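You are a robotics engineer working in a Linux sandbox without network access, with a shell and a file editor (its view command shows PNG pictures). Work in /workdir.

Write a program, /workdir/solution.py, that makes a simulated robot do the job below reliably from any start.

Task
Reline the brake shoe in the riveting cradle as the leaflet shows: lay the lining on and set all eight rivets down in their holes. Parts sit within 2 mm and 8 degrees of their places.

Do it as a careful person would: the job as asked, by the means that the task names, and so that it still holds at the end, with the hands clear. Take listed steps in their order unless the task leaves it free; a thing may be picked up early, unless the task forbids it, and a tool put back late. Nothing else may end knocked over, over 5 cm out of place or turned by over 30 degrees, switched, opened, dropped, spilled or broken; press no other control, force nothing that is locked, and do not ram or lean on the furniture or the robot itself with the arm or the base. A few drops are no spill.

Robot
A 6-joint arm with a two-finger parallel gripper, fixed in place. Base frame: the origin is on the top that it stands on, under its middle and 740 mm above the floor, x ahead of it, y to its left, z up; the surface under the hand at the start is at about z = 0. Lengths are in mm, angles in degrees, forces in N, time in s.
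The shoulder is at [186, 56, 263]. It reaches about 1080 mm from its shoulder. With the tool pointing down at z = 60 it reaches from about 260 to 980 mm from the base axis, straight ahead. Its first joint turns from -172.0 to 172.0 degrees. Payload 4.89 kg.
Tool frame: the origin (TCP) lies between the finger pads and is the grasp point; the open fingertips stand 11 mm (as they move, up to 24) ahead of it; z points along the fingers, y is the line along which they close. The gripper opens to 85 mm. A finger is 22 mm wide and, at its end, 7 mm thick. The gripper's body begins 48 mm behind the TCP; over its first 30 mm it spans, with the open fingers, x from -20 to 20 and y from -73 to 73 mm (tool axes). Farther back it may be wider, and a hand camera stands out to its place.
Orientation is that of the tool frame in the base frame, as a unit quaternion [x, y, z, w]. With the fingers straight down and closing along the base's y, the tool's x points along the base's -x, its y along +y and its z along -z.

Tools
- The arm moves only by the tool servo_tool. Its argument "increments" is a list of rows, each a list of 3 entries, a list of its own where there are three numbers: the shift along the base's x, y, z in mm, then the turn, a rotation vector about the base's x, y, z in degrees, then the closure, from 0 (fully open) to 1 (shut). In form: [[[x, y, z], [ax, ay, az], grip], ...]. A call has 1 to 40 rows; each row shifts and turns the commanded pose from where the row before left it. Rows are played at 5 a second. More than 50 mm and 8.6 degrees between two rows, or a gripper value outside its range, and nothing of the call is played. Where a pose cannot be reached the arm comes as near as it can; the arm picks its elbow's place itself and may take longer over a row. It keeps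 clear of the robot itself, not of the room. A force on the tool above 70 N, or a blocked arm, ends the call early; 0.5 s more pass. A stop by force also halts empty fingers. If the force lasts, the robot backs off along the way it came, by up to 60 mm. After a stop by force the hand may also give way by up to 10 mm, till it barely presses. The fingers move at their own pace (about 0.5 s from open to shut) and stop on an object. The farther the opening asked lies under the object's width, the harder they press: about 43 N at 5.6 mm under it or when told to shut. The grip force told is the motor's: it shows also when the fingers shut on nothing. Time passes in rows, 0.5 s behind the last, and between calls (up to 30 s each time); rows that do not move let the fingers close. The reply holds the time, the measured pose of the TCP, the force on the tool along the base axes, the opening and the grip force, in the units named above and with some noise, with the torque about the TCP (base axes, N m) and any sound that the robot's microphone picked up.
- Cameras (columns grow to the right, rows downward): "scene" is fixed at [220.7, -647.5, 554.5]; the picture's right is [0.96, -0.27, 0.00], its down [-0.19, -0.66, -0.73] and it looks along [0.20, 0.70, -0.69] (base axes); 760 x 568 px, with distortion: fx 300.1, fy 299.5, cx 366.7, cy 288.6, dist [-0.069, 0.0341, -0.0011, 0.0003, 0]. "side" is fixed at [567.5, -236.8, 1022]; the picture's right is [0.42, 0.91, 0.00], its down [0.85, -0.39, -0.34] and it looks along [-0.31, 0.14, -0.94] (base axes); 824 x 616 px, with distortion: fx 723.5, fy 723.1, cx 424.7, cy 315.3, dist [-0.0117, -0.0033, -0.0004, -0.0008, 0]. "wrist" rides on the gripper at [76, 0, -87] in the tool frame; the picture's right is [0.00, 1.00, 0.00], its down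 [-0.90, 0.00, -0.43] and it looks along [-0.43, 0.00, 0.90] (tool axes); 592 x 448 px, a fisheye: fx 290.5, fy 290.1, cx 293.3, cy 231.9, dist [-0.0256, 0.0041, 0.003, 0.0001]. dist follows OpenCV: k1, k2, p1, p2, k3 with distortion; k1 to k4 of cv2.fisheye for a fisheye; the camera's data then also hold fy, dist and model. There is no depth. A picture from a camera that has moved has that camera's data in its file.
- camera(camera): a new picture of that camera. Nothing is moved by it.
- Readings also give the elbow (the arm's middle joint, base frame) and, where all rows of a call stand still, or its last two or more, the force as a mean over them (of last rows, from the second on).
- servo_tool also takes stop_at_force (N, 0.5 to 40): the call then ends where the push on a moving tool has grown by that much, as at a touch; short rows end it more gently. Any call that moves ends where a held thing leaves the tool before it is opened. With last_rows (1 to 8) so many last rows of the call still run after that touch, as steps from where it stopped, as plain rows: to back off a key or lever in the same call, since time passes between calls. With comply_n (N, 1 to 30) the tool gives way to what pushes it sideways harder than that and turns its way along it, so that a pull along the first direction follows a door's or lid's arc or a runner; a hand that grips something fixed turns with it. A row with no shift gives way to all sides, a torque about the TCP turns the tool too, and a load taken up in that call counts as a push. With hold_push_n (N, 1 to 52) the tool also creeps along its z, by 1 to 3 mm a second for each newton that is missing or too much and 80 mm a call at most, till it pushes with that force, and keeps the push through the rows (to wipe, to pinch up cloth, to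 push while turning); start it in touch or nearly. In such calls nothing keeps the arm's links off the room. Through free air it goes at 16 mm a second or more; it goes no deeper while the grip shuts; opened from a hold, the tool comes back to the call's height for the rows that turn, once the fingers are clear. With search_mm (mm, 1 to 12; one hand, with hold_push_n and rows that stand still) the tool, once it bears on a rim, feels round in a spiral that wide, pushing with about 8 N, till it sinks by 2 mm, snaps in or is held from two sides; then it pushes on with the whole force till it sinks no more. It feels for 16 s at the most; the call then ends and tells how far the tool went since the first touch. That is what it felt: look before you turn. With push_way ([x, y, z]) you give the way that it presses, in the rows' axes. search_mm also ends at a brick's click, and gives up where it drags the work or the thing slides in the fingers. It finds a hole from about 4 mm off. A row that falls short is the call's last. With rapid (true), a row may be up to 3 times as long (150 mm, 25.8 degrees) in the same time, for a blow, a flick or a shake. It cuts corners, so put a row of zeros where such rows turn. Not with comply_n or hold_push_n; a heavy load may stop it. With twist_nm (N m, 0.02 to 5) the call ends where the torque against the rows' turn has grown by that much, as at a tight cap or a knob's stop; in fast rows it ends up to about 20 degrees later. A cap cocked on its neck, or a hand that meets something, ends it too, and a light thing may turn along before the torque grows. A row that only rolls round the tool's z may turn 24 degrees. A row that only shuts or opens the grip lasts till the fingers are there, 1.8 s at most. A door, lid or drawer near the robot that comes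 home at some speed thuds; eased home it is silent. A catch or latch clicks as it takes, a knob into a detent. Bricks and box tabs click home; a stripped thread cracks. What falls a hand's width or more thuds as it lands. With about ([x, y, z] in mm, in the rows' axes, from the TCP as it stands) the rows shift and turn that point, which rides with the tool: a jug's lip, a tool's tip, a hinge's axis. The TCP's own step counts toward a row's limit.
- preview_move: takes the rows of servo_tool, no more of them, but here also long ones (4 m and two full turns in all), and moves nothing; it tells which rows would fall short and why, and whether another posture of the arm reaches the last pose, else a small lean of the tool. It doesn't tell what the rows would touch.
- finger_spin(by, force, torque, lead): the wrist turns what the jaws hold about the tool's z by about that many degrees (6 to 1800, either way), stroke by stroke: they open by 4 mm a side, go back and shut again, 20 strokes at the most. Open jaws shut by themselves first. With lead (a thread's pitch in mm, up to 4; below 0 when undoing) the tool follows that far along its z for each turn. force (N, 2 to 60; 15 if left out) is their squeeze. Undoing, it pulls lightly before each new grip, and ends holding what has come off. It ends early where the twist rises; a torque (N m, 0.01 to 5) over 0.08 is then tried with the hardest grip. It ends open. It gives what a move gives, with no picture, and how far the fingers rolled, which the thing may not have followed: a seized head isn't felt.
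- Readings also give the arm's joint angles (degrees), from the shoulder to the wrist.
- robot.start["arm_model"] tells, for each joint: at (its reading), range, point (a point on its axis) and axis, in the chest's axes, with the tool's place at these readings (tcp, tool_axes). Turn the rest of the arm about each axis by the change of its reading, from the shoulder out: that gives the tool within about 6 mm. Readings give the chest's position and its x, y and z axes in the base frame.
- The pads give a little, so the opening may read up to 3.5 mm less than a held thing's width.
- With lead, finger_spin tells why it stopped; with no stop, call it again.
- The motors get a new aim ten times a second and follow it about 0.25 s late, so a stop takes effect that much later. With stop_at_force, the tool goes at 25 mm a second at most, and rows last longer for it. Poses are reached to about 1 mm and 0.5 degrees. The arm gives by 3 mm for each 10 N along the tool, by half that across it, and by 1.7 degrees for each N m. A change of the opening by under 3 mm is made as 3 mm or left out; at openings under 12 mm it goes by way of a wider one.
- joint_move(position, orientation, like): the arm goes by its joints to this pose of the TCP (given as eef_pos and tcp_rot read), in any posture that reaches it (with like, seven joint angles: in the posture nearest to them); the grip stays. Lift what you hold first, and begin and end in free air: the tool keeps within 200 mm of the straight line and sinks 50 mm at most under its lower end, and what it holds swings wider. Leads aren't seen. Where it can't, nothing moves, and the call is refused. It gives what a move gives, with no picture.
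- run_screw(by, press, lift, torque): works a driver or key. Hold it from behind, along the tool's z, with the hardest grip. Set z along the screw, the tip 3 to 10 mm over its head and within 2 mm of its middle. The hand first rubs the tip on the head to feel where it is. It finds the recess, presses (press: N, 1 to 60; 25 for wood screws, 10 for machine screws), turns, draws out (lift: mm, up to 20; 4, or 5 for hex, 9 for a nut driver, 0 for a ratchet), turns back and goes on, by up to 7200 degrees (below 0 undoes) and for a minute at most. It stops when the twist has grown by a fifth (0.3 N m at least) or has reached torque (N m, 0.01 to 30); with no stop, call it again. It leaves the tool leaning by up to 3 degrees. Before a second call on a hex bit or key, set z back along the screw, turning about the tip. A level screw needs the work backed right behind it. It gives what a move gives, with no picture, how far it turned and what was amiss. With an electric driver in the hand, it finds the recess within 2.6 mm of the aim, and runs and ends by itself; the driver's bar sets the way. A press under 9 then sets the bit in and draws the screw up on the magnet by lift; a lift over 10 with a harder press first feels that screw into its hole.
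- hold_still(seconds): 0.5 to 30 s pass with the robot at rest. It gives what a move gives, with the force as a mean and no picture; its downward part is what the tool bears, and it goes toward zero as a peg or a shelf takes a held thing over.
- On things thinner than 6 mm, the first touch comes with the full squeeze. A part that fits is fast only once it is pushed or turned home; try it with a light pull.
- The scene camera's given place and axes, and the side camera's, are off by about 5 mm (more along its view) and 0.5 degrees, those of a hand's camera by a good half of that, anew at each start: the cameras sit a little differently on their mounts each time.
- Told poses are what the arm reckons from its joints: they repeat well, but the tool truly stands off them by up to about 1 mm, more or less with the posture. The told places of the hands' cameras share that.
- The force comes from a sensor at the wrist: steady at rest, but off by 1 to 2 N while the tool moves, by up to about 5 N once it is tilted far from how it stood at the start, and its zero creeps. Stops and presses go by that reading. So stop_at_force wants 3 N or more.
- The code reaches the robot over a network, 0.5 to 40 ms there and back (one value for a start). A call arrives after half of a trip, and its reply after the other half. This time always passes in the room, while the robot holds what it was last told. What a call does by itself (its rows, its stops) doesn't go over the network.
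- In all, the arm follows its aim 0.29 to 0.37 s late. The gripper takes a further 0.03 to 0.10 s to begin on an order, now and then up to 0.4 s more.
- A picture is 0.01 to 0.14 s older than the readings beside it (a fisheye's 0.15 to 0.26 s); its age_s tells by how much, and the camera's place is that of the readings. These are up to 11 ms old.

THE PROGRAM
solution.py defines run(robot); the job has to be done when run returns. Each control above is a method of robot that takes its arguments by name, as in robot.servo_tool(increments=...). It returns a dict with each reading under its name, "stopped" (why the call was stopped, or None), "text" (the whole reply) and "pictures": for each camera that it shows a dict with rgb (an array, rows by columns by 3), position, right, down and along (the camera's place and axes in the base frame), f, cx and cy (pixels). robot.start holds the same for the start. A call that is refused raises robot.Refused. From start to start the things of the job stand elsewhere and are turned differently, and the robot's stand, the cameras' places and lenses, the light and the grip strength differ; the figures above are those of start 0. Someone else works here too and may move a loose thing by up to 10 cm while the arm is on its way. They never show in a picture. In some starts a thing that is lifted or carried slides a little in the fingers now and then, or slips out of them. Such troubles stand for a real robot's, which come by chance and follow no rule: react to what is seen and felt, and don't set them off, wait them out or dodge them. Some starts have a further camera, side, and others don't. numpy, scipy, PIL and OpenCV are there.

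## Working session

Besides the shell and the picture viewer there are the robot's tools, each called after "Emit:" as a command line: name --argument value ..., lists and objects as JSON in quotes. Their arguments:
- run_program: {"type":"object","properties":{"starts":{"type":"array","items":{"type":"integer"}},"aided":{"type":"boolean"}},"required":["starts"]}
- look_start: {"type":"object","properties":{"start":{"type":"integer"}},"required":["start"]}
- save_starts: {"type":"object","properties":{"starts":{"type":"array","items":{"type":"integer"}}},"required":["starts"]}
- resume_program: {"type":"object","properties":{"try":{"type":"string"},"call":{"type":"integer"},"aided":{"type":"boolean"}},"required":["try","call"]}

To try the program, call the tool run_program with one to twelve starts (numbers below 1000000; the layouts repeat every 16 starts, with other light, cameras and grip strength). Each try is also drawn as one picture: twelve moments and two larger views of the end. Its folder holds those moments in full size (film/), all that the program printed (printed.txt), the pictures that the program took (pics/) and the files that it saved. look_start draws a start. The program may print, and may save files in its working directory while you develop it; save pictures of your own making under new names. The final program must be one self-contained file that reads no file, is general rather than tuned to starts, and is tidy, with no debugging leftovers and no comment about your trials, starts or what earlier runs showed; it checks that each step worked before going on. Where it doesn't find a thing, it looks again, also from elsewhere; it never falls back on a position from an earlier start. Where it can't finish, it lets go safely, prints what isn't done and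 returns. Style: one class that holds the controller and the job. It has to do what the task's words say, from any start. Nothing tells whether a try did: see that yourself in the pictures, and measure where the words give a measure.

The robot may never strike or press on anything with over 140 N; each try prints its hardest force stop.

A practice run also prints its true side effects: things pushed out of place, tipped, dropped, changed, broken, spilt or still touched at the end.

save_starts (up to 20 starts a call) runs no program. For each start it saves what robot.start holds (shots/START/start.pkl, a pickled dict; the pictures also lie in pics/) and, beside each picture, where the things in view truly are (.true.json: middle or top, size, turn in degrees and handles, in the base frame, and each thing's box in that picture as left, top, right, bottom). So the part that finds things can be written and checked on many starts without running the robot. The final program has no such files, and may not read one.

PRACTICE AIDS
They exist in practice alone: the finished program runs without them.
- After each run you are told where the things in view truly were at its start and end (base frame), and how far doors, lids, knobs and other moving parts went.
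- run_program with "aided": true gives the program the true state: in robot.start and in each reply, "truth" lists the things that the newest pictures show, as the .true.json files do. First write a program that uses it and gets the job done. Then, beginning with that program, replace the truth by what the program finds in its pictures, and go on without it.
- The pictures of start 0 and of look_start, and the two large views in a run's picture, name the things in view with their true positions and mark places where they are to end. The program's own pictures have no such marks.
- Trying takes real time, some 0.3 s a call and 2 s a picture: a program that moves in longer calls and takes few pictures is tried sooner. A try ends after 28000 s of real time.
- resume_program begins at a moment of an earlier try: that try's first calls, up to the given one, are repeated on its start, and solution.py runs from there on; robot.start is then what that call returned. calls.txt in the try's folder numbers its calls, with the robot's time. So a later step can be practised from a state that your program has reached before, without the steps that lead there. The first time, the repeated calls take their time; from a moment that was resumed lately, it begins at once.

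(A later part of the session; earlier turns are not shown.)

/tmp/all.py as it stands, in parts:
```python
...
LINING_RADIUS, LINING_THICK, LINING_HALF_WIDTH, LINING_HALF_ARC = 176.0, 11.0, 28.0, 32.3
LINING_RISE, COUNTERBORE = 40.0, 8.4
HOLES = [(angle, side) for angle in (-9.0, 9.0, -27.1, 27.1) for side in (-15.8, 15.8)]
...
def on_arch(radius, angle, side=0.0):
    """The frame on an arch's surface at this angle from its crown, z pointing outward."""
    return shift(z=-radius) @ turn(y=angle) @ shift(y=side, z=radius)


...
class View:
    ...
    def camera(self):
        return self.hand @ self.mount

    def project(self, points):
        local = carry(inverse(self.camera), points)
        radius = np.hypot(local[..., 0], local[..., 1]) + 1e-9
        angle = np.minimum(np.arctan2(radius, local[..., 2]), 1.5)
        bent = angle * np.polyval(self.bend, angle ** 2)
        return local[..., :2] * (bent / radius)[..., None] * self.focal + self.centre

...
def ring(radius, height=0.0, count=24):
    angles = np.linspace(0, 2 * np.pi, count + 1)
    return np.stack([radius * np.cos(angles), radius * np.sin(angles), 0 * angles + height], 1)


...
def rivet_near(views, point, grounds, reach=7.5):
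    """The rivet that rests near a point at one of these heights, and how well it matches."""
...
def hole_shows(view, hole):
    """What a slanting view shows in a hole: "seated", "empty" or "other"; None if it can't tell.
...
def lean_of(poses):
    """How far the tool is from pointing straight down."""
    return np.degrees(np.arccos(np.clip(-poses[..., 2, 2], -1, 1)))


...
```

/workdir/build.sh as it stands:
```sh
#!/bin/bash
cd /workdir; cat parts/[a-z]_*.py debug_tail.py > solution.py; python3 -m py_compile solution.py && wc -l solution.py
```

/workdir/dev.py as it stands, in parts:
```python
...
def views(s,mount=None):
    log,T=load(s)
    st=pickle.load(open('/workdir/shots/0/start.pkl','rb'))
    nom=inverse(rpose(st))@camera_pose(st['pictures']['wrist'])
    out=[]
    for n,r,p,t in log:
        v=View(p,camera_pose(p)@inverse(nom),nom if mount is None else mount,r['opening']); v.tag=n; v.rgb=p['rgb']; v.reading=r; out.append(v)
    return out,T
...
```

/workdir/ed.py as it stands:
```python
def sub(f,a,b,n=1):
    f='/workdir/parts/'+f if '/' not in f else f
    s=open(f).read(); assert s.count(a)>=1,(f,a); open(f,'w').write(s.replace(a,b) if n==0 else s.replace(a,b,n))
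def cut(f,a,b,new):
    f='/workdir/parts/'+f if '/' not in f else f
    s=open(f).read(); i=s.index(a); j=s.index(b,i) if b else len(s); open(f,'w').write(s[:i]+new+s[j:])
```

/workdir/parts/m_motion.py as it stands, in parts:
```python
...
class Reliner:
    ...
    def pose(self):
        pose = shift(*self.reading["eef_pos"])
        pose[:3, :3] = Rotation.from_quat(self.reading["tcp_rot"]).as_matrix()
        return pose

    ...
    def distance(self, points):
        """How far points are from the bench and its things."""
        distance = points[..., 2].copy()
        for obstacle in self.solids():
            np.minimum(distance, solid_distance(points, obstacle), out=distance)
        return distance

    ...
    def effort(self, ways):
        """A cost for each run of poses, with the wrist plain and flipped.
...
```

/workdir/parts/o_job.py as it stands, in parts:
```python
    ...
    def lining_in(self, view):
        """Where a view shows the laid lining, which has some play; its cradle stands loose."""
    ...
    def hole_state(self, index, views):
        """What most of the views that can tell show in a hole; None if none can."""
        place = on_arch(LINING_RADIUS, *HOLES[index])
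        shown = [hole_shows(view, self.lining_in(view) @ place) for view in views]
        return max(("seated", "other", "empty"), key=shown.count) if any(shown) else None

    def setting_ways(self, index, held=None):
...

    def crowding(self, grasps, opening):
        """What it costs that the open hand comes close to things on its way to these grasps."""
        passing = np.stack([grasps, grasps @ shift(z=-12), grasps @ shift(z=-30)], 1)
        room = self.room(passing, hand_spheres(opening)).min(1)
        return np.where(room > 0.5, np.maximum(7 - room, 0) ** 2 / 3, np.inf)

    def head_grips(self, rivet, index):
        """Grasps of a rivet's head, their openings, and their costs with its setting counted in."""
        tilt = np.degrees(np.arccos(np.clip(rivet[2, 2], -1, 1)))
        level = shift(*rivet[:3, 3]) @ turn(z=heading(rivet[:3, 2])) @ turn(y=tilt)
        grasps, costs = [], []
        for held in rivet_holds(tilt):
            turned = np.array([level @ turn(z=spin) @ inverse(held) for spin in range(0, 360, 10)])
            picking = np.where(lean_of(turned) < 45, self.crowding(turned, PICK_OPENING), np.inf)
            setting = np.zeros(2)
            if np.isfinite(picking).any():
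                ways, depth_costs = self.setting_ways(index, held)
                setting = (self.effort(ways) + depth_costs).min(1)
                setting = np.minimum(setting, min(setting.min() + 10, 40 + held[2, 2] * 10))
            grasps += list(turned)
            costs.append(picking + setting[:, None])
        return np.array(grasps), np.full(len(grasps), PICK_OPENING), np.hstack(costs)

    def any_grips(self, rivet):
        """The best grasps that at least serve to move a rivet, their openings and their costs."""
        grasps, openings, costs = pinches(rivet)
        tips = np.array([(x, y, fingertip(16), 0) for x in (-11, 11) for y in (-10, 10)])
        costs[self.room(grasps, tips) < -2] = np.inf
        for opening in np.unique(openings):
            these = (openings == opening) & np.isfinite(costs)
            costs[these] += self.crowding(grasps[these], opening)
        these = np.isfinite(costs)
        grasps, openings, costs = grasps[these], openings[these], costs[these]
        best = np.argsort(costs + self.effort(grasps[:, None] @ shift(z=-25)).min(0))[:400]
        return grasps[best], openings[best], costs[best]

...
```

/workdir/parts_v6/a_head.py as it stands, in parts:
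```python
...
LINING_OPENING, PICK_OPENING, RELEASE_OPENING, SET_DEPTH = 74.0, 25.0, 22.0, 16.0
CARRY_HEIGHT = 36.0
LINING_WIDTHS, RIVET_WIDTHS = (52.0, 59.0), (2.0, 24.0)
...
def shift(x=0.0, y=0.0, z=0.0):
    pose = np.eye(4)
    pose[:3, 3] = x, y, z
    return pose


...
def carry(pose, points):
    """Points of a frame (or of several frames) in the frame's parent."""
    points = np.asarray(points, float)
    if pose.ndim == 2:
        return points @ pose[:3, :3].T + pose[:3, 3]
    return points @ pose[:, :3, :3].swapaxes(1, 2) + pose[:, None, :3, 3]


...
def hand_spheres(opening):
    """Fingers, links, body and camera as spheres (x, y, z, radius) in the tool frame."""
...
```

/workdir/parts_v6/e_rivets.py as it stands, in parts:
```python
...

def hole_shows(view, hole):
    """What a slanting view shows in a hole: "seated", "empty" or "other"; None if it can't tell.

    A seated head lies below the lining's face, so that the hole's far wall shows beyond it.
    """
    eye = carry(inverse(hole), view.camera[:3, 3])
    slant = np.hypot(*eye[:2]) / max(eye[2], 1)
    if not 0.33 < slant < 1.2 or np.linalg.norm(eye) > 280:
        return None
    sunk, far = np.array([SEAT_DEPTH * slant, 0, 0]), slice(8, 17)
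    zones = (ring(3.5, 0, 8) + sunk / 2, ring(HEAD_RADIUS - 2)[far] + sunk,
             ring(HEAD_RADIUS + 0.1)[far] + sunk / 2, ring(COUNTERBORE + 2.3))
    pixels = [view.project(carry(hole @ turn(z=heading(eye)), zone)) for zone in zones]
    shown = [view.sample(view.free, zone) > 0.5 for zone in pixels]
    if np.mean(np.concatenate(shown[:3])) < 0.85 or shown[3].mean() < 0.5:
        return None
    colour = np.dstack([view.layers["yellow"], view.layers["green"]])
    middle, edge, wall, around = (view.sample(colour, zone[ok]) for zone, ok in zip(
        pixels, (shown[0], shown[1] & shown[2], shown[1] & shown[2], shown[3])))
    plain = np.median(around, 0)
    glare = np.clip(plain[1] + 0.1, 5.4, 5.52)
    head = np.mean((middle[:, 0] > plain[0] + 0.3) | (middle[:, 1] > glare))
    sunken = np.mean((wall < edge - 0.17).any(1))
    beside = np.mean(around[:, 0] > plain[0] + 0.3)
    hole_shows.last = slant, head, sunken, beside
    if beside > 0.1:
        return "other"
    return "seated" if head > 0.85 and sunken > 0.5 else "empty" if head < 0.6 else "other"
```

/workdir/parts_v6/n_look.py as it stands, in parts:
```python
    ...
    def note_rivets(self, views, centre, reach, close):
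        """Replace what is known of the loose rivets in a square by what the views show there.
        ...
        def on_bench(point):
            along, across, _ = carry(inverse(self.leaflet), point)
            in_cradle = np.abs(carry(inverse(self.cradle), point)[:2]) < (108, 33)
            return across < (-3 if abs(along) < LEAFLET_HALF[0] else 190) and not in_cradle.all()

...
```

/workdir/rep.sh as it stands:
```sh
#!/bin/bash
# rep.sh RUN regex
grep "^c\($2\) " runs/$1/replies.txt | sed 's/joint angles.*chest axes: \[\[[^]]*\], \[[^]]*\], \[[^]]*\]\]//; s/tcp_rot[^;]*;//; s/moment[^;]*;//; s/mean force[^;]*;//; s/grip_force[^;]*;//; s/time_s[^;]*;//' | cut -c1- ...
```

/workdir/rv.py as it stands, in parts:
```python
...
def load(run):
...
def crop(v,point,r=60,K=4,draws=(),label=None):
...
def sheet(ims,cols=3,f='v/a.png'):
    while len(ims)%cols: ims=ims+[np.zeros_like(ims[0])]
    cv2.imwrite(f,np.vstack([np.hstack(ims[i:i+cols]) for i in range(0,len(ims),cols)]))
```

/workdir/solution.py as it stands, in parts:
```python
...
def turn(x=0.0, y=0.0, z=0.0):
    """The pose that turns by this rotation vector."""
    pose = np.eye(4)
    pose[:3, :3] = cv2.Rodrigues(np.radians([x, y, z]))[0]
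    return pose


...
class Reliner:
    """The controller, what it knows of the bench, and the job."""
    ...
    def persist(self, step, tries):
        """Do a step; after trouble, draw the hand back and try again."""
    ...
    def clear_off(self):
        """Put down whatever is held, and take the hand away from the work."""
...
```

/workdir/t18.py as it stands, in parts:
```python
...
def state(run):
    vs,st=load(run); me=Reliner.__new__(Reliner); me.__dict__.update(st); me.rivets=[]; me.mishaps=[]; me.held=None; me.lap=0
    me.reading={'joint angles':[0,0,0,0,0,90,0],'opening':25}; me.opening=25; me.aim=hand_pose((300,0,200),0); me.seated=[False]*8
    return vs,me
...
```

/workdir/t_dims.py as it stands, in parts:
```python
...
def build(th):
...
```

View /workdir/v/a.png

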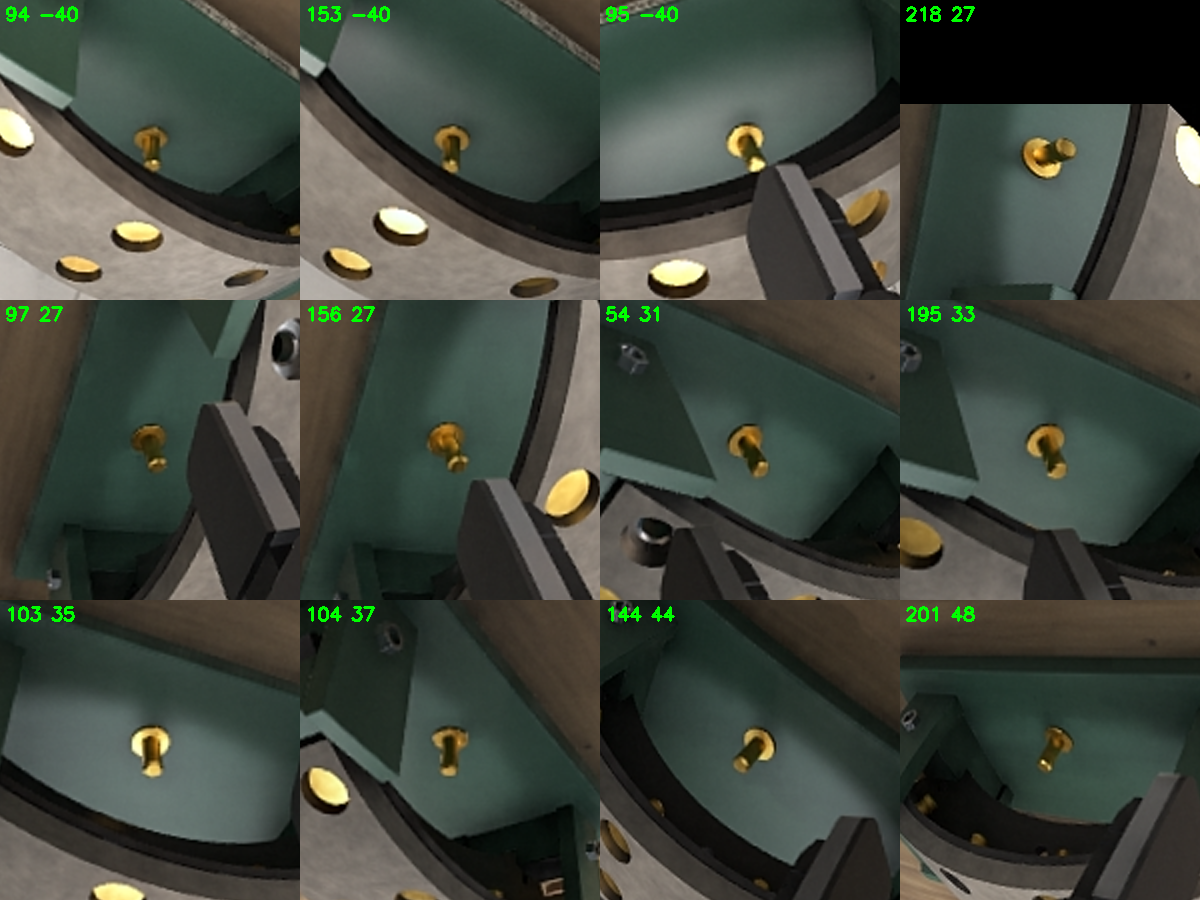

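```bash
cd /workdir && python3 - <<'E'
import sys; sys.path.insert(0,'/workdir')
from ed import *
cut('o_job.py','    def crowding(self','    def head_grips(self','''    def crowding(self, grasps, opening, slack=0.0):
        """What it costs that the open hand comes close to things on its way to these grasps.

        At the way's end, where it stops at a touch, it may be thought to graze them by the slack.
        """
        passing = np.stack([grasps @ shift(z=-back) for back in (0, 14, 30)], 1)
        room = self.room(passing, hand_spheres(opening))
        free = (room + (slack, 0, 0) > 0.5).all(1)
        return np.where(free, np.maximum(7 - room.min(1), 0) ** 2 / 3, np.inf)

''')
sub('o_job.py','''        costs[self.room(grasps, tips) < -2] = np.inf
''','''        costs[self.room(grasps, tips) < -GRAZE - 2] = np.inf
''')
sub('o_job.py','self.crowding(grasps[these], opening)','self.crowding(grasps[these], opening, GRAZE)')
sub('a_head.py','CARRY_HEIGHT = 36.0','CARRY_HEIGHT, GRAZE = 36.0, 5.0')
sub('n_look.py','across < (-3 if abs(along)','across < (4 if abs(along)')
E
cat > t20.py <<'E'
from t18 import *
import time
for run,idx,p in (('030_start14',(85,86,87),(458,-52,6)),('030_start1',(138,139,140),(455,-209,6)),('030_start7',(-4,-3,-2),(311,162,6)),('030_start5',(124,125,126),(224,-24,6))):
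    vs,me=state(run); V=[vs[i if i>=0 else len(vs)+i] for i in idx]
    R,sc=rivet_near(V,np.array(p,float),[0.0]); t0=time.time()
    g,o,c=me.any_grips(R); tot=c+me.effort(np.stack([g@shift(z=-55),g],1)); print(run,len(g),np.isfinite(tot).sum(),'%.1fs'%(time.time()-t0))
    for k in np.argsort(tot,None)[:5]:
        f,i=np.unravel_index(k,tot.shape); S=hand_spheres(o[i]); pts=carry(g[i],S[:,:3]); d=me.distance(pts)-S[:,3]; j=d.argmin()
        print('   tot %.1f room %.1f'%(tot[f,i],d[j]),f,'lean %.0f'%lean_of(g[i]),'open',o[i],S[j],pts[j],'goal room %.0f'%me.room((g[i]@shift(z=-55))[None],hand_spheres(25))[0])
    me.note_rivets(V,np.array(p,float),130,True); print([(r.pose[:3,3],r.score,r.sure) for r in me.rivets])
E
python3 t20.py
```

```text
030_start14 20 23 11.8s
   tot 39.5 room -2.9 0 lean 12 open 27.0 [-11.    13.5   23.95   0.  ] [464.61 -39.24   6.26] goal room 22
   tot 39.7 room -3.0 0 lean 12 open 27.0 [-11.    13.5   23.95   0.  ] [464.61 -39.22   6.19] goal room 22
   tot 39.9 room -3.0 0 lean 12 open 27.0 [-11.    13.5   23.95   0.  ] [464.61 -39.21   6.14] goal room 22
   tot 43.5 room -4.0 0 lean 0 open 30.0 [-11.   -22.5   23.73   0.  ] [463.8  -73.67   2.36] goal room 20
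   tot 43.9 room -3.5 0 lean 12 open 27.0 [-11.    13.5   23.95   0.  ] [464.65 -38.99   5.09] goal room 22
[(array([460.26, -42.2 ,   8.4 ]), np.float64(0.7615094587512632), np.True_), (array([ 481.59, -189.26,    8.4 ]), np.float64(0.3562543517336147), np.False_)]
030_start1 7 14 10.3s
   tot 43.5 room -3.5 0 lean 12 open 30.0 [-11.   -15.    23.73   0.  ] [ 460.71 -222.54    2.07] goal room 27
   tot 43.8 room -3.5 0 lean 12 open 30.0 [-11.   -15.    23.73   0.  ] [ 461.03 -222.53    1.91] goal room 27
   tot 46.4 room -3.5 1 lean 12 open 30.0 [-11.   -15.    23.73   0.  ] [ 460.71 -222.54    2.07] goal room 27
   tot 46.6 room -3.8 0 lean 12 open 30.0 [11.   22.5  23.73  0.  ] [ 437.15 -186.79   -3.77] goal room 27
   tot 46.7 room -3.5 1 lean 12 open 30.0 [-11.   -15.    23.73   0.  ] [ 461.03 -222.53    1.91] goal room 27
[(array([ 454.64, -198.06,    8.4 ]), np.float64(0.7745551063681729), np.True_)]
030_start7 400 761 20.4s
   tot 24.0 room -0.4 0 lean 24 open 21.0 [-11.   -18.    14.29   0.  ] [326.27 179.16  11.62] goal room 39
   tot 24.8 room -1.0 0 lean 12 open 21.0 [-11.   -18.    24.29   0.  ] [326.74 175.94   1.53] goal room 28
   tot 25.0 room -0.3 0 lean 24 open 21.0 [-11.    18.    24.29   0.  ] [291.28 175.17   4.43] goal room 38
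   tot 25.1 room -0.8 0 lean 12 open 21.0 [-11.    18.    24.29   0.  ] [292.07 175.67   2.06] goal room 28
   tot 25.4 room -0.4 0 lean 24 open 21.0 [11.   10.5  14.29  0.  ] [318.85 178.08  11.62] goal room 39
[(array([309.14, 172.09,   8.4 ]), np.float64(0.7810774718416276), np.True_), (array([325.51, 105.33,  89.79]), np.float64(0.8528183430357984), True), (array([295.07, 106.25,  92.95]), np.float64(0.7181949609013265), True)]
030_start5 400 49 18.7s
   tot 40.0 room -1.1 1 lean 12 open 30.0 [-11.    22.5   23.73   0.  ] [218.92  -1.4   -1.07] goal room 13
   tot 40.4 room -1.9 1 lean 24 open 21.0 [-11.   -18.    24.29   0.  ] [226.13  -1.93  -1.95] goal room 9
   tot 40.5 room -1.8 1 lean 12 open 30.0 [-11.    22.5   23.73   0.  ] [219.1   -1.4   -1.79] goal room 13
   tot 43.3 room -1.8 1 lean 12 open 30.0 [-11.    22.5   23.73   0.  ] [222.45   0.34  -1.79] goal room 10
   tot 44.3 room -2.5 1 lean 12 open 30.0 [-11.    22.5   23.73   0.  ] [222.63   0.34  -2.51] goal room 9
[(array([219.17, -15.06,   8.4 ]), np.float64(0.6764014103469774), np.True_), (array([326.79, -47.12, 103.55]), np.float64(0.46073459098080805), np.False_)]
```

```bash
cd /workdir && cat > mkres.py <<'E'
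"""a build that takes up an earlier try with one rivet lacking: mkres.py RUN x y z hole depot_x depot_y depot_yaw"""
import sys,pickle,os,numpy as np
run=sys.argv[1]; x,y,z,hole,dx,dy,dyaw=map(float,sys.argv[2:9])
V,mount,cradle,lining,leaflet,boards=pickle.load(open(f'/workdir/runs/{run}/views.pkl','rb'))
os.system('/workdir/build.sh')
A=lambda a:'np.array(%r)'%a.tolist()
open('/workdir/solution.py','a').write(f'''
def _resume(self):
    self.mount,self.cradle,self.lining,self.leaflet={A(mount)},{A(cradle)},{A(lining)},{A(leaflet)}
    self.boards=[{",".join("(%s,%r,%r)"%(A(b),h,u) for b,h,u in boards)}]
    self.depot=shift({dx},{dy},52)@turn(z={dyaw}); self.lining_laid=True
    self.seated=[i!={int(hole)} for i in range(8)]; self.doubts=[np.array([{x},{y},{z}])]
    try: self.persist(partial(self.place_rivet,{int(hole)}),10)
    except Trouble as t: print('stopped',t)
    self.clear_off(); print(self.seated)
Reliner.run=_resume
''')
E
python3 mkres.py 030_start14 458 -52 6 3 305 297 -93; grep -n "camera" runs/030_start14/calls.txt | sed -n '84,92p' | cut -c1-120; grep -v TRUE runs/030_start7/notes.txt | grep "seat [0-7]\|TROUBLE" | tail -n 40 | head -n 16 | cut -c1-100;  grep -v TRUE runs/030_start5/notes.txt | grep "seat [0-7]\|TROUBLE" | sed -n '12,32p' | cut -c1-100; grep -v TRUE runs/030_start1/notes.txt | grep "seat [0-7]\|TROUBLE" | sed -n '10,18p' | cut -c1-100
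```

```text
1894 solution.py
368:368 543.5 s camera
371:371 546.1 s camera
374:374 548.9 s camera
377:377 552.7 s camera
380:380 555.3 s camera
383:383 559.8 s camera
386:386 566.7 s camera
389:389 569.2 s camera
392:392 575.2 s camera
396s c250 #52 TROUBLE the fingers met something on the way to a part
417s c262 #55 TROUBLE a rivet lies where the fingers cannot take it
446s c277 #58 seat 5 seated (0.54 1.00 1.00 0.00)
486s c300 #63 TROUBLE a rivet had to be put down again
516s c319 #68 TROUBLE the arm finds no free way
518s c320 #68 TROUBLE the arm finds no free way
532s c330 #70 TROUBLE a rivet had to be put down again
578s c358 #76 seat 6 None (0.41 1.00 1.00 0.00)
594s c368 #78 TROUBLE a rivet lies where the fingers cannot take it
614s c377 #81 TROUBLE a rivet lies where the fingers cannot take it
628s c387 #84 TROUBLE a rivet lies where the fingers cannot take it
643s c396 #87 TROUBLE a rivet lies where the fingers cannot take it
657s c405 #90 TROUBLE a rivet lies where the fingers cannot take it
685s c419 #94 TROUBLE the fingers met something on the way to a part
700s c429 #97 TROUBLE a rivet lies where the fingers cannot take it
724s c440 #100 TROUBLE a rivet lies where the fingers cannot take it
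420s c268 #54 TROUBLE a part slipped out of the fingers
429s c277 #57 TROUBLE a rivet lies where the fingers cannot take it
467s c300 #62 TROUBLE a rivet had to be put down again
513s c332 #68 seat 5 seated (0.71 1.00 1.00 0.00)
518s c335 #69 TROUBLE a rivet is not as it was seen
567s c366 #76 seat 6 seated (0.73 1.00 1.00 0.00)
584s c375 #79 TROUBLE the arm finds no free way
598s c384 #82 TROUBLE the arm finds no free way
636s c408 #86 TROUBLE a part slipped out of the fingers
670s c427 #92 TROUBLE the arm finds no free way
685s c436 #95 TROUBLE the arm finds no free way
704s c445 #98 TROUBLE the arm finds no free way
784s c488 #111 TROUBLE the arm finds no free way
799s c497 #114 TROUBLE the arm finds no free way
819s c507 #117 TROUBLE the arm finds no free way
841s c516 #120 TROUBLE the arm finds no free way
865s c525 #123 TROUBLE the arm finds no free way
886s c534 #126 TROUBLE the arm finds no free way
903s c543 #129 TROUBLE the arm finds no free way
925s c552 #132 TROUBLE the arm finds no free way
940s c561 #135 TROUBLE the arm finds no free way
345s c226 #47 TROUBLE a part slipped out of the fingers
359s c235 #50 TROUBLE a rivet lies where the fingers cannot take it
368s c240 #51 TROUBLE the fingers met something on the way to a part
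399s c265 #57 seat 4 seated (0.55 1.00 1.00 0.00)
411s c274 #60 TROUBLE a rivet lies where the fingers cannot take it
423s c279 #61 TROUBLE the fingers met something on the way to a part
461s c303 #66 TROUBLE a rivet had to be put down again
496s c327 #72 seat 5 seated (0.76 1.00 1.00 0.00)
526s c345 #76 seat 6 seated (0.66 1.00 1.00 0.00)
```

```bash
cd /workdir && grep -v "true slide" runs/030_start14/notes.txt | sed -n '/c12[0-9] /,/c24[0-9] /p' | cut -c1-220
```

```text
185s c125 #28 DROP [-36.4 17.8 203.6]
188s c127 #28 TROUBLE a part slipped out of the fingers
196s c136 #31 rivets ((0.90 (227 -45 21) 1.00) (0.60 (460 -42 8) 0.20))
196s c136 #31 TRUE [25.6 13.3 104.6] 29 found 99
196s c136 #31 TRUE [76.8 148.2 5.6] 77 found 0.16
200s c139 #32 pick [330.2 -225.0 33.0] match 0.91 [0.2 0.2 0.0] [0.0 0.0 0.0] cost 2.88 lean 0.00 hold 0.00 [-62.2 24.2 116.0 -39.8 -90.0 117.8] False 25.00
210s c146 #33 held 0.61 [0.1 0.0 0.0] [-0.4 -0.2 -0.0] cost 2.78 lean 9.32 [-7.4 11.0 124.9 -43.4 -99.3 142.4]
210s c146 #33 set 1 depth 16.00 lining [-0.8 -0.2 0.1]
214s c148 #33 push 0 left -0.17
217s c151 #34 seat 1 seated (0.53 1.00 1.00 0.00)
222s c154 #35 pick [253.5 -217.4 33.0] match 0.99 [0.5 0.4 0.0] [0.0 0.0 0.0] cost 3.51 lean 0.00 hold 0.00 [-75.7 17.7 126.5 -35.7 -90.0 104.3] False 25.00
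231s c161 #36 held 0.67 [-0.4 0.0 -0.2] [0.4 2.8 -0.0] cost 2.25 lean 8.70 [-44.8 6.3 133.2 -47.0 -84.2 134.8]
231s c161 #36 set 2 depth 16.00 lining [-1.3 -0.5 -0.3]
235s c163 #36 push 0 left -0.46
238s c166 #37 seat 2 seated (0.59 1.00 1.00 0.00)
242s c169 #38 pick [322.8 -270.0 33.0] match 0.93 [0.4 -1.1 0.0] [0.0 0.0 0.0] cost 7.07 lean 0.00 hold 0.00 [-66.6 26.8 111.5 -41.7 -90.0 113.4] False 25.00
253s c176 #39 held 0.61 [0.6 -0.3 0.4] [-4.2 0.1 -0.0] cost 6.96 lean 27.41 [22.1 24.7 119.3 -47.3 -115.1 144.4]
253s c176 #39 set 4 depth 16.00 lining [-1.1 0.1 -0.2]
257s c178 #39 push 0 left 0.15
260s c181 #40 seat 4 seated (0.53 1.00 1.00 0.00)
266s c184 #41 pick [359.9 -274.1 33.0] match 0.99 [0.2 0.3 0.0] [0.0 0.0 0.0] cost 7.01 lean 0.00 hold 0.00 [-61.7 29.8 106.2 -44.0 -90.0 118.3] False 25.00
277s c190 #41 DROP [-102.8 15.8 139.6]
280s c192 #41 TROUBLE a part slipped out of the fingers
285s c198 #43 flip
298s c203 #44 rivets ((0.66 (315 183 21) 1.00))
298s c203 #44 TRUE [24.6 13.3 105.6] 28 found 99
298s c203 #44 TRUE [76.8 148.2 5.6] 77 found 0.16
301s c206 #45 pick [314.9 182.6 21.0] match 0.78 [0.8 0.0 0.0] [0.0 0.0 0.0] cost 8.88 lean 0.00 hold 0.00 [10.3 1.0 152.3 153.3 90.0 100.3] False 25.00
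310s c213 #46 held 0.00 [-0.0 0.0 -0.0] [0.0 0.0 0.0] cost 0.33 lean 0.53 [23.9 6.5 146.6 152.7 90.4 107.2]
310s c213 #46 aside [302.7 252.3 53.4] 0.53 1.00
317s c217 #46 TROUBLE a rivet had to be put down again
326s c226 #49 rivets ((0.69 (304 249 20) 0.20))
326s c226 #49 TRUE [24.6 13.3 105.6] 28 found 99
326s c226 #49 TRUE [76.8 148.2 5.6] 77 found 0.16
326s c226 #49 TRUE [-226.4 4.8 17.6] 77 found 0.70
332s c229 #50 pick [304.2 249.3 20.4] match 0.85 [-0.9 0.5 0.0] [-0.0 0.0 -0.3] cost 24.43 lean 6.00 hold 83.50 [21.7 6.6 143.3 144.0 88.4 15.6] False 25.00
343s c235 #50 DROP [-82.8 17.6 180.4]
346s c237 #50 TROUBLE a part slipped out of the fingers
355s c246 #53 rivets ((0.74 (320 0 111) 0.70) (0.62 (199 206 5) 0.20))
```

Emit:
resume_program --try "030_start14" --call 371

```text
start 14: the program ran to its end; ended at 682 s after 82 calls; force stops 0; side effects: none; picture: runs/031_start14/film.png
truly, at the start (base frame, mm): new brake lining middle [305.0, 297.0, 32.0], turned -93.0 degrees; brass rivet middle [227.0, -44.0, 10.0], turned -122.0 degrees; brass rivet middle [399.0, -30.0, 10.0], turned -152.0 degrees; brass rivet middle [266.0, -126.0, 10.0], turned 65.0 degrees; brass rivet middle [331.0, -224.0, 22.0], turned -99.0 degrees; brass rivet middle [213.0, -327.0, 22.0], turned -169.0 degrees; brass rivet middle [324.0, -270.0, 22.0], turned -99.0 degrees; brass rivet middle [254.0, -217.0, 22.0], turned 172.0 degrees; brass rivet middle [360.0, -274.0, 22.0], turned -25.0 degrees; relining leaflet middle [569.0, 38.0, 133.0], turned -93.0 degrees; lining board middle [325.0, 296.0, 6.0], turned -93.0 degrees; riveting cradle middle [310.0, 25.0, 49.0], turned -90.0 degrees
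truly, at the end (base frame, mm): new brake lining middle [310.0, 25.0, 89.0], turned -90.0 degrees; brass rivet middle [326.0, -49.0, 76.0], turned -34.0 degrees; brass rivet middle [294.0, 50.0, 92.0], turned -101.0 degrees; brass rivet middle [326.0, 99.0, 77.0], turned 160.0 degrees; brass rivet middle [325.0, 50.0, 92.0], turned -81.0 degrees; brass rivet middle [325.0, -1.0, 92.0], turned -147.0 degrees; brass rivet middle [294.0, 99.0, 77.0], turned -28.0 degrees; brass rivet middle [294.0, -1.0, 92.0], turned 169.0 degrees; brass rivet middle [294.0, -49.0, 76.0], turned 31.0 degrees; riveting cradle middle [310.0, 25.0, 49.0], turned -90.0 degrees; relining leaflet middle [569.0, 38.0, 133.0], turned -93.0 degrees; lining board middle [325.0, 298.0, 6.0], turned -93.0 degrees; rivet board middle [322.0, -246.0, 10.0], turned -99.0 degrees
[True, True, True, True, True, True, True, True]
```

```bash
cd /workdir && cat > t17.py <<'E'
from t18 import *
vs,me=state('030_start14'); ims=[]
for i in (29,30,31,33,34,36,37,39,40,42,43,44):
    v=vs[i]; H=me.lining_in(v)@on_arch(LINING_RADIUS,*HOLES[3]); hole_shows.last=None
    s=hole_shows(v,H); print(i,s,hole_shows.last)
    ims.append(crop(v,H[:3,3],37,4,[(v.project(carry(H,ring(COUNTERBORE))),(0,0,255))],f'{i} {s}'))
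sheet(ims,4)
E
python3 t17.py; cat t13.py
```

```text
29 None None
30 other (np.float64(0.39272527717906397), np.float64(0.6666666666666666), np.float64(0.6666666666666666), np.float64(0.28))
31 seated (np.float64(0.6932025877325062), np.float64(0.8888888888888888), np.float64(0.7777777777777778), np.float64(0.0))
33 seated (np.float64(0.6537956451911897), np.float64(1.0), np.float64(1.0), np.float64(0.0))
34 seated (np.float64(0.64834961194472), np.float64(1.0), np.float64(1.0), np.float64(0.0))
36 other (np.float64(0.7734319934396675), np.float64(0.0), np.float64(1.0), np.float64(0.13333333333333333))
37 other (np.float64(0.825194401301214), np.float64(0.8888888888888888), np.float64(0.5555555555555556), np.float64(0.32))
39 None None
40 None None
42 seated (np.float64(0.6172785806499516), np.float64(0.8888888888888888), np.float64(0.6666666666666666), np.float64(0.0))
43 None None
44 None None
"""hole classifier against the truth"""
from rv import *
import collections
C=collections.Counter(); bad=[]
for d in sorted(sum([glob.glob('runs/%s*'%p) for p in sys.argv[1:]],[])):
    vs,st=load(d[5:])
    if st['lining'] is None or st['lining'][2,3]<100: continue
    me=Reliner.__new__(Reliner); me.__dict__.update(st)
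    for i in range(8,min(len(vs),70)):
        v=vs[i]
        if not v.truth or np.linalg.norm(v.camera[:3,3]-me.lining[:3,3])>330: continue
        L=[t for t in v.truth if t['name'].endswith('lining')]
        if not L or np.linalg.norm(np.array(L[0]['centre'])-me.lining[:3,3]+(0,0,20))>5: continue
        lin=me.lining_in(v); R=[np.array(t['centre']) for t in v.truth if t['name'].endswith('rivet')]
        for k in range(8):
            h=lin@on_arch(LINING_RADIUS,*HOLES[k]); s=hole_shows(v,h)
            if s is None: continue
            dist=min([np.linalg.norm(r-carry(h,(0,0,-15))) for r in R]+[99]); near=min([np.linalg.norm(r-carry(h,(0,0,5))) for r in R if min(np.linalg.norm(r-carry(lin@on_arch(LINING_RADIUS,*H),(0,0,-15))) for H in HOLES)>3.5]+[99])
            t='seated' if dist<3.5 else 'empty' if near>45 else 'near'
            C[t,s]+=1
            if t!=s and t!='near': bad.append((d[5:],i,k,t,s,np.round(hole_shows.last,2).tolist()))
print(sorted(C.items()))
for b in bad:
    if 'other' not in b or len(bad)<25: print(b)
```

View /workdir/v/a.png

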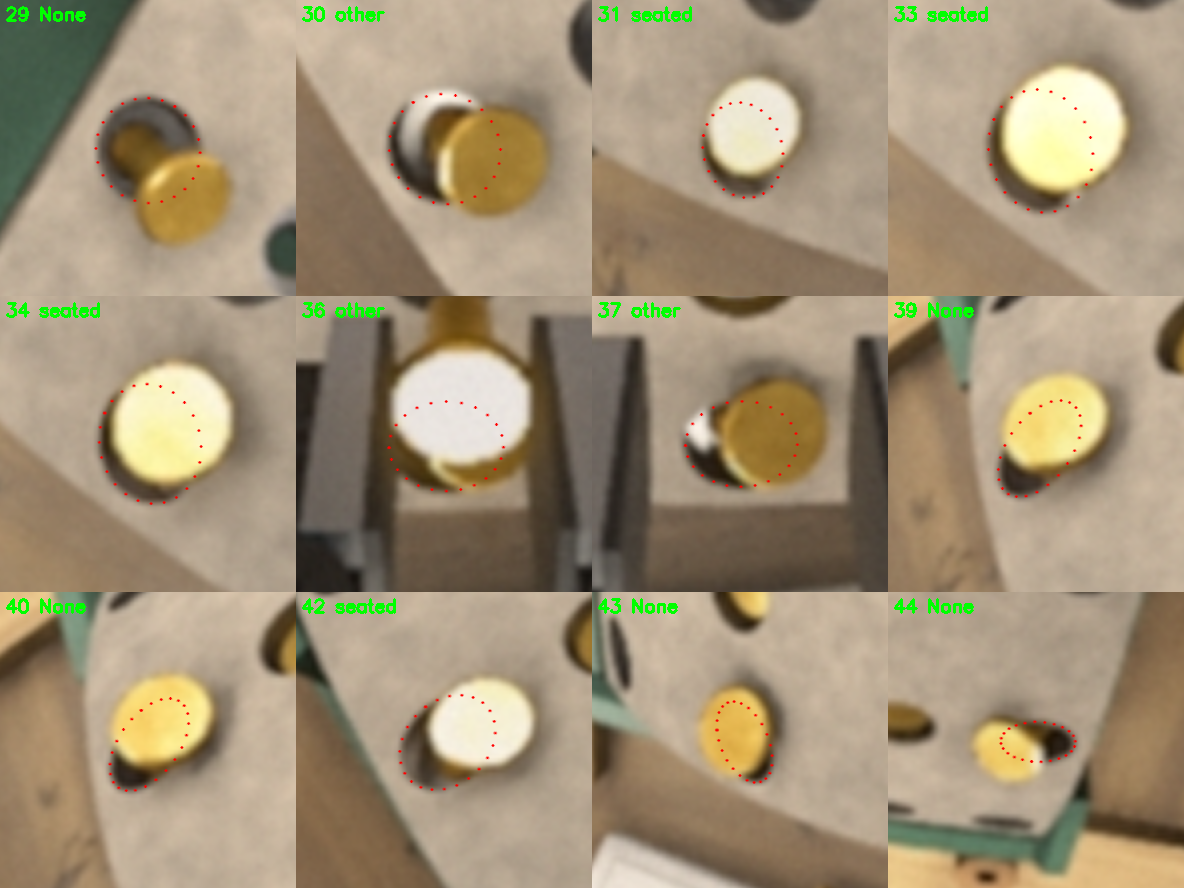

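```bash
cd /workdir && (python3 t13.py 029 030 > v/t13_old.txt; python3 - <<'E'
import sys; sys.path.insert(0,'/workdir')
from ed import *
sub('e_rivets.py','''    beside = np.mean(around[:, 0] > plain[0] + 0.3)
''','''    beside = np.mean((around[:, 0] > plain[0] + 0.3) | (around[:, 1] > max(plain[1] + 0.15, 5.38)))
''')
sub('o_job.py','''        return max(("seated", "other", "empty"), key=shown.count) if any(shown) else None
''','''        states = ("seated", "other", "empty") if self.seated[index] else ("other", "seated", "empty")
        return max(states, key=shown.count) if any(shown) else None
''')
E
python3 t13.py 029 030 > v/t13_new.txt; cat v/t13_old.txt v/t13_new.txt | cut -c1-250; python3 t17.py)
```

```text
[(('empty', 'empty'), 1438), (('near', 'empty'), 78), (('near', 'other'), 142), (('near', 'seated'), 5), (('seated', 'other'), 2), (('seated', 'seated'), 750)]
('030_start6', 62, 4, 'seated', 'other', [0.76, 0.67, 1.0, 0.5])
('030_start6', 63, 0, 'seated', 'other', [1.12, 0.78, 1.0, 0.0])
[(('empty', 'empty'), 1438), (('near', 'empty'), 77), (('near', 'other'), 148), (('seated', 'other'), 2), (('seated', 'seated'), 750)]
('030_start6', 62, 4, 'seated', 'other', [0.76, 0.67, 1.0, 0.5])
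('030_start6', 63, 0, 'seated', 'other', [1.12, 0.78, 1.0, 0.0])
29 None None
30 other (np.float64(0.39272527717906397), np.float64(0.6666666666666666), np.float64(0.6666666666666666), np.float64(0.28))
31 other (np.float64(0.6932025877325062), np.float64(0.8888888888888888), np.float64(0.7777777777777778), np.float64(0.24))
33 other (np.float64(0.6537956451911897), np.float64(1.0), np.float64(1.0), np.float64(0.28))
34 other (np.float64(0.64834961194472), np.float64(1.0), np.float64(1.0), np.float64(0.28))
36 other (np.float64(0.7734319934396675), np.float64(0.0), np.float64(1.0), np.float64(0.13333333333333333))
37 other (np.float64(0.825194401301214), np.float64(0.8888888888888888), np.float64(0.5555555555555556), np.float64(0.32))
39 None None
40 None None
42 other (np.float64(0.6172785806499516), np.float64(0.8888888888888888), np.float64(0.6666666666666666), np.float64(0.28))
43 None None
44 None None
```

```bash
cd /workdir && cat > t21.py <<'E'
"""where the glare beside a hole changes the verdict"""
from rv import *
import collections,inspect,dev
src=open('parts/e_rivets.py').read(); a=src.index('def hole_shows'); 
old=src[a:].replace('def hole_shows','def old_shows').replace('hole_shows.last','old_shows.last').replace(' | (around[:, 1] > max(plain[1] + 0.15, 5.38))','')
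exec(old,dev.__dict__); old_shows=dev.old_shows
C=collections.Counter(); ims=[]
for d in sorted(sum([glob.glob('runs/%s*'%p) for p in sys.argv[1:]],[])):
    vs,st=load(d[5:])
    if st['lining'] is None or st['lining'][2,3]<100: continue
    me=Reliner.__new__(Reliner); me.__dict__.update(st)
    for i in range(17,min(len(vs),70)):
        v=vs[i]
        if np.linalg.norm(v.camera[:3,3]-me.lining[:3,3])>300: continue
        lin=me.lining_in(v)
        for k in range(8):
            h=lin@on_arch(LINING_RADIUS,*HOLES[k]); s,o=hole_shows(v,h),old_shows(v,h)
            if s: C[o,s]+=1
            if s!=o: print(d,i,k,o,s,np.round(hole_shows.last,2)); ims.append(crop(v,h[:3,3],25,4,[(v.project(carry(h,ring(COUNTERBORE))),(0,0,255))],f'{d[14:]} {i} {o}'))
print(C)
if ims: sheet(ims[:24],6)
E
python3 t21.py 027 028; python3 mkres.py 030_start7 311 162 6 7 295 285 -90
```

```text
runs/027_start32 60 4 empty other [0.55 0.11 0.   0.14]
runs/028_start45 34 2 seated other [0.75 0.89 1.   0.5 ]
runs/028_start56 20 0 seated other [0.77 1.   1.   0.5 ]
Counter({('seated', 'seated'): 977, ('empty', 'empty'): 739, ('other', 'other'): 190, ('seated', 'other'): 2, ('empty', 'other'): 1})
1895 solution.py
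```

Emit:
resume_program --try "030_start7" --call 368

```text
start 7: the program ran to its end; ended at 975 s after 161 calls; force stops 0; side effects: none; picture: runs/032_start7/film.png
truly, at the start (base frame, mm): new brake lining middle [295.0, 285.0, 32.0], turned -90.0 degrees; brass rivet middle [272.0, -127.0, 10.0], turned 100.0 degrees; brass rivet middle [400.0, -289.0, 22.0], turned 125.0 degrees; brass rivet middle [225.0, -319.0, 22.0], turned 106.0 degrees; brass rivet middle [320.0, -212.0, 22.0], turned -90.0 degrees; brass rivet middle [192.0, -290.0, 10.0], turned 15.0 degrees; brass rivet middle [320.0, -258.0, 22.0], turned -90.0 degrees; brass rivet middle [217.0, -216.0, 22.0], turned -145.0 degrees; brass rivet middle [394.0, -18.0, 10.0], turned 151.0 degrees; relining leaflet middle [557.0, 12.0, 133.0], turned -84.0 degrees; riveting cradle middle [310.0, 25.0, 49.0], turned -90.0 degrees; lining board middle [315.0, 285.0, 6.0], turned -90.0 degrees
truly, at the end (base frame, mm): new brake lining middle [309.0, 25.0, 89.0], turned -90.0 degrees; brass rivet middle [311.0, 163.0, 6.0], turned 170.0 degrees; brass rivet middle [294.0, -49.0, 76.0], turned 53.0 degrees; brass rivet middle [294.0, 51.0, 92.0], turned 96.0 degrees; brass rivet middle [294.0, -1.0, 92.0], turned -56.0 degrees; brass rivet middle [325.0, 99.0, 77.0], turned 78.0 degrees; brass rivet middle [294.0, 99.0, 77.0], turned 31.0 degrees; brass rivet middle [325.0, 0.0, 92.0], turned -78.0 degrees; brass rivet middle [325.0, 51.0, 92.0], turned 148.0 degrees; riveting cradle middle [310.0, 25.0, 49.0], turned -90.0 degrees; relining leaflet middle [557.0, 12.0, 133.0], turned -84.0 degrees; rivet board middle [315.0, -235.0, 10.0], turned -90.0 degrees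; lining board middle [315.0, 285.0, 6.0], turned -90.0 degrees
stopped the fingers met something on the way to a part
[True, True, True, True, True, True, True, False]
```

```bash
cd /workdir && grep -v "TRUE\|true slide" runs/032_start7/notes.txt | cut -c1-250; ./rep.sh 032_start7 "1[0-9]\|2[0-9]\|3[0-9]" 260 | grep -v "preview\|camera"
```

```text
609s c9 #2 rivets ((0.79 (310 173 8) 0.20))
630s c12 #3 pick [310.0 172.7 8.4] match 0.78 [-1.1 -0.7 0.0] [0.0 -0.0 -1.0] cost 25.08 lean 24.00 hold 53.50 [30.4 13.0 143.5 146.7 112.0 -65.1] True 21.00
633s c14 #3 stopped: stopped in row 4: the force on the tool changed by as much as was aske | open 21.10 at (307.50 176.90 38.40)
633s c14 #3 TROUBLE the fingers met something on the way to a part
644s c24 #6 rivets ((0.55 (310 173 8) 0.20))
644s c24 #6 flip
673s c29 #7 pick [310.2 172.6 8.4] match 0.59 [-0.7 0.4 0.0] [-0.0 0.0 -3.4] cost 25.14 lean 0.00 hold 77.50 [7.2 22.7 125.6 -31.7 -90.0 -92.4] True 21.00
676s c31 #7 stopped: stopped in row 4: the force on the tool changed by as much as was aske | open 21.10 at (310.90 167.20 36.10)
676s c31 #7 TROUBLE the fingers met something on the way to a part
683s c38 #9 flip
696s c43 #10 rivets ((0.77 (309 172 8) 0.20))
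714s c46 #11 pick [308.8 172.3 8.4] match 0.84 [0.5 -0.6 0.0] [-0.0 0.0 -1.6] cost 27.61 lean 24.00 hold 53.50 [30.5 12.9 143.9 147.2 112.1 -65.8] True 21.00
717s c48 #11 stopped: stopped in row 4: the force on the tool changed by as much as was aske | open 21.10 at (308.40 176.00 38.40)
717s c48 #11 TROUBLE the fingers met something on the way to a part
728s c58 #14 rivets ((0.50 (310 173 8) 0.20))
751s c61 #15 pick [310.3 172.6 8.4] match 0.31 [-0.7 0.7 0.0] [-0.0 -0.0 4.0] cost 31.97 lean 12.00 hold 65.50 [20.0 6.9 150.4 155.2 101.8 115.1] True 21.00
754s c63 #15 stopped: stopped in row 4: the force on the tool changed by as much as was aske | open 20.80 at (308.50 170.80 38.60)
754s c63 #15 TROUBLE the fingers met something on the way to a part
765s c73 #18 rivets ((0.67 (310 173 8) 0.20))
786s c76 #19 pick [309.7 172.6 8.4] match 0.46 [-0.9 -0.2 0.0] [-0.0 -0.0 1.5] cost 32.46 lean 24.00 hold 53.50 [30.4 13.0 143.6 146.8 112.0 114.7] True 21.00
789s c78 #19 stopped: stopped in row 4: the force on the tool changed by as much as was aske | open 20.80 at (307.70 176.20 38.40)
789s c78 #19 TROUBLE the fingers met something on the way to a part
800s c88 #22 rivets ((0.63 (309 173 8) 0.20))
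824s c91 #23 pick [309.5 173.0 8.4] match 0.41 [0.0 1.2 0.0] [-0.0 -0.0 -1.9] cost 34.85 lean 24.00 hold 53.50 [30.3 13.0 143.2 145.8 111.8 -63.8] True 21.00
827s c93 #23 stopped: stopped in row 4: the force on the tool changed by as much as was aske | open 20.80 at (309.20 178.50 38.50)
827s c93 #23 TROUBLE the fingers met something on the way to a part
838s c103 #26 rivets ((0.58 (310 172 8) 0.20))
855s c106 #27 pick [310.3 172.3 8.4] match 0.77 [0.1 0.5 0.0] [-0.0 0.0 -2.0] cost 32.41 lean 12.00 hold 71.75 [14.6 8.4 143.8 141.2 95.1 -114.7] True 21.00
858s c108 #27 stopped: stopped in row 4: the force on the tool changed by as much as was aske | open 21.10 at (313.30 178.50 38.80)
858s c108 #27 TROUBLE the fingers met something on the way to a part
867s c118 #30 rivets ((0.80 (310 173 8) 0.20))
884s c121 #31 pick [310.2 172.7 8.4] match 0.87 [-0.2 -0.1 0.0] [0.0 0.0 0.9] cost 36.72 lean 12.00 hold 71.75 [14.4 8.4 143.7 141.0 94.8 -113.2] True 21.00
887s c123 #31 stopped: stopped in row 4: the force on the tool changed by as much as was aske | open 21.10 at (313.00 178.10 38.80)
887s c123 #31 TROUBLE the fingers met something on the way to a part
897s c133 #34 rivets ((0.75 (310 173 8) 0.20))
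897s c133 #34 flip
924s c138 #35 pick [310.2 172.9 8.4] match 0.58 [-0.7 0.5 0.0] [-0.0 0.0 -1.2] cost 36.00 lean 0.00 hold 77.50 [6.7 22.6 125.8 -31.7 -90.0 -92.3] True 21.00
927s c140 #35 stopped: stopped in row 4: the force on the tool changed by as much as was aske | open 21.60 at (310.80 164.40 35.90)
927s c140 #35 TROUBLE the fingers met something on the way to a part
934s c147 #37 flip
947s c152 #38 rivets ((0.76 (309 172 8) 0.20))
965s c155 #39 pick [309.0 172.4 8.4] match 0.82 [-0.1 -0.5 0.0] [0.0 -0.0 0.4] cost 34.78 lean 24.00 hold 53.50 [30.3 12.7 143.2 145.6 111.8 -63.8] True 21.00
968s c157 #39 stopped: stopped in row 4: the force on the tool changed by as much as was aske | open 21.10 at (307.90 176.30 38.60)
968s c157 #39 TROUBLE the fingers met something on the way to a part
974s c161 #40 cpu 172.06
c11 servo_tool 13 [-37.4 -0.1 -39.6] {} |  eef_pos: [306.7, 195.8, 79.5] ;  force: [-0.5, -0.5, -0.5] ;   opening: 25.2 ;  
c13 servo_tool 4 [1.0 -16.4 -35.6] {} |  eef_pos: [308.0, 179.3, 43.5] ;  force: [-0.8, -0.3, 0.2] ;  opening: 21.1 ;  
c14 servo_tool 6 [0.9 -7.1 -14.3] {'stop_at_force': 8} |  eef_pos: [307.5, 176.9, 38.4] ;  force: [-0.2, 0.5, 0.8] ;  opening: 21.1 ;   ; stopped in row 4: the force on the tool changed by as much as was asked; the commanded pose now lies on the row's line, as
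c15 servo_tool 5 [-1.4 12.2 27.4] {} |  eef_pos: [306.5, 189.5, 65.7] ;  force: [-0.6, -0.2, -0.4] ;  opening: 21.1 ;  
c17 servo_tool 7 [17.6 58.4 73.4] {} |  eef_pos: [323.7, 247.7, 139.0] ;  force: [-0.1, -0.6, -0.2] ;   opening: 85.2 ;  
c20 servo_tool 14 [18.6 -42.3 -20.1] {} |  eef_pos: [342.4, 205.3, 119.0] ;  force: [0.1, -0.4, -0.4] ;   opening: 85.2 ;  
c23 servo_tool 8 [-18.5 -56.2 0.0] {} |  eef_pos: [323.7, 149.6, 119.0] ;  force: [0.1, 0.2, -0.3] ;   opening: 85.2 ;  
c25 servo_tool 40 [79.3 13.9 76.7] {} |  eef_pos: [403.4, 163.1, 196.2] ;  force: [-0.4, -0.2, -0.7] ;  opening: 25.2 ;  
c26 servo_tool 5 [-62.9 -56.6 4.8] {} |  eef_pos: [340.3, 106.3, 200.9] ;  force: [-0.2, -0.6, -0.3] ;   opening: 25.2 ;  
c28 servo_tool 8 [-29.0 60.5 -120.8] {} |  eef_pos: [311.2, 166.1, 79.5] ;  force: [-0.1, -0.5, -0.5] ;   opening: 24.8 ;  
c30 servo_tool 4 [-1.0 0.3 -39.0] {} |  eef_pos: [310.7, 167.1, 40.7] ;  force: [-0.1, 0.0, -0.2] ;  opening: 20.8 ;  
c31 servo_tool 6 [-0.6 0.2 -16.0] {'stop_at_force': 8} |  eef_pos: [310.9, 167.2, 36.1] ;  force: [0.2, 0.2, 0.3] ;  opening: 21.1 ;   ; stopped in row 4: the force on the tool changed by as much as was asked; the commanded pose now lies on the row's line, as 
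c32 servo_tool 5 [-0.0 0.2 30.0] {} |  eef_pos: [310.2, 167.3, 66.2] ;  force: [-0.3, -0.4, -0.7] ;  opening: 21.1 ;  
c34 servo_tool 4 [-25.3 -8.2 60.4] {} |  eef_pos: [284.7, 158.7, 126.6] ;  force: [0.0, 0.0, -0.8] ;   opening: 85.2 ;  
c37 servo_tool 11 [-9.5 -19.4 -7.4] {} |  eef_pos: [275.2, 139.4, 119.0] ;  force: [-0.6, 0.2, -0.6] ;   opening: 85.2 ;  
c39 servo_tool 40 [100.9 78.8 115.0] {} |  eef_pos: [376.4, 217.6, 234.4] ;  force: [0.2, -0.3, -0.6] ;  opening: 85.2 ;  
```

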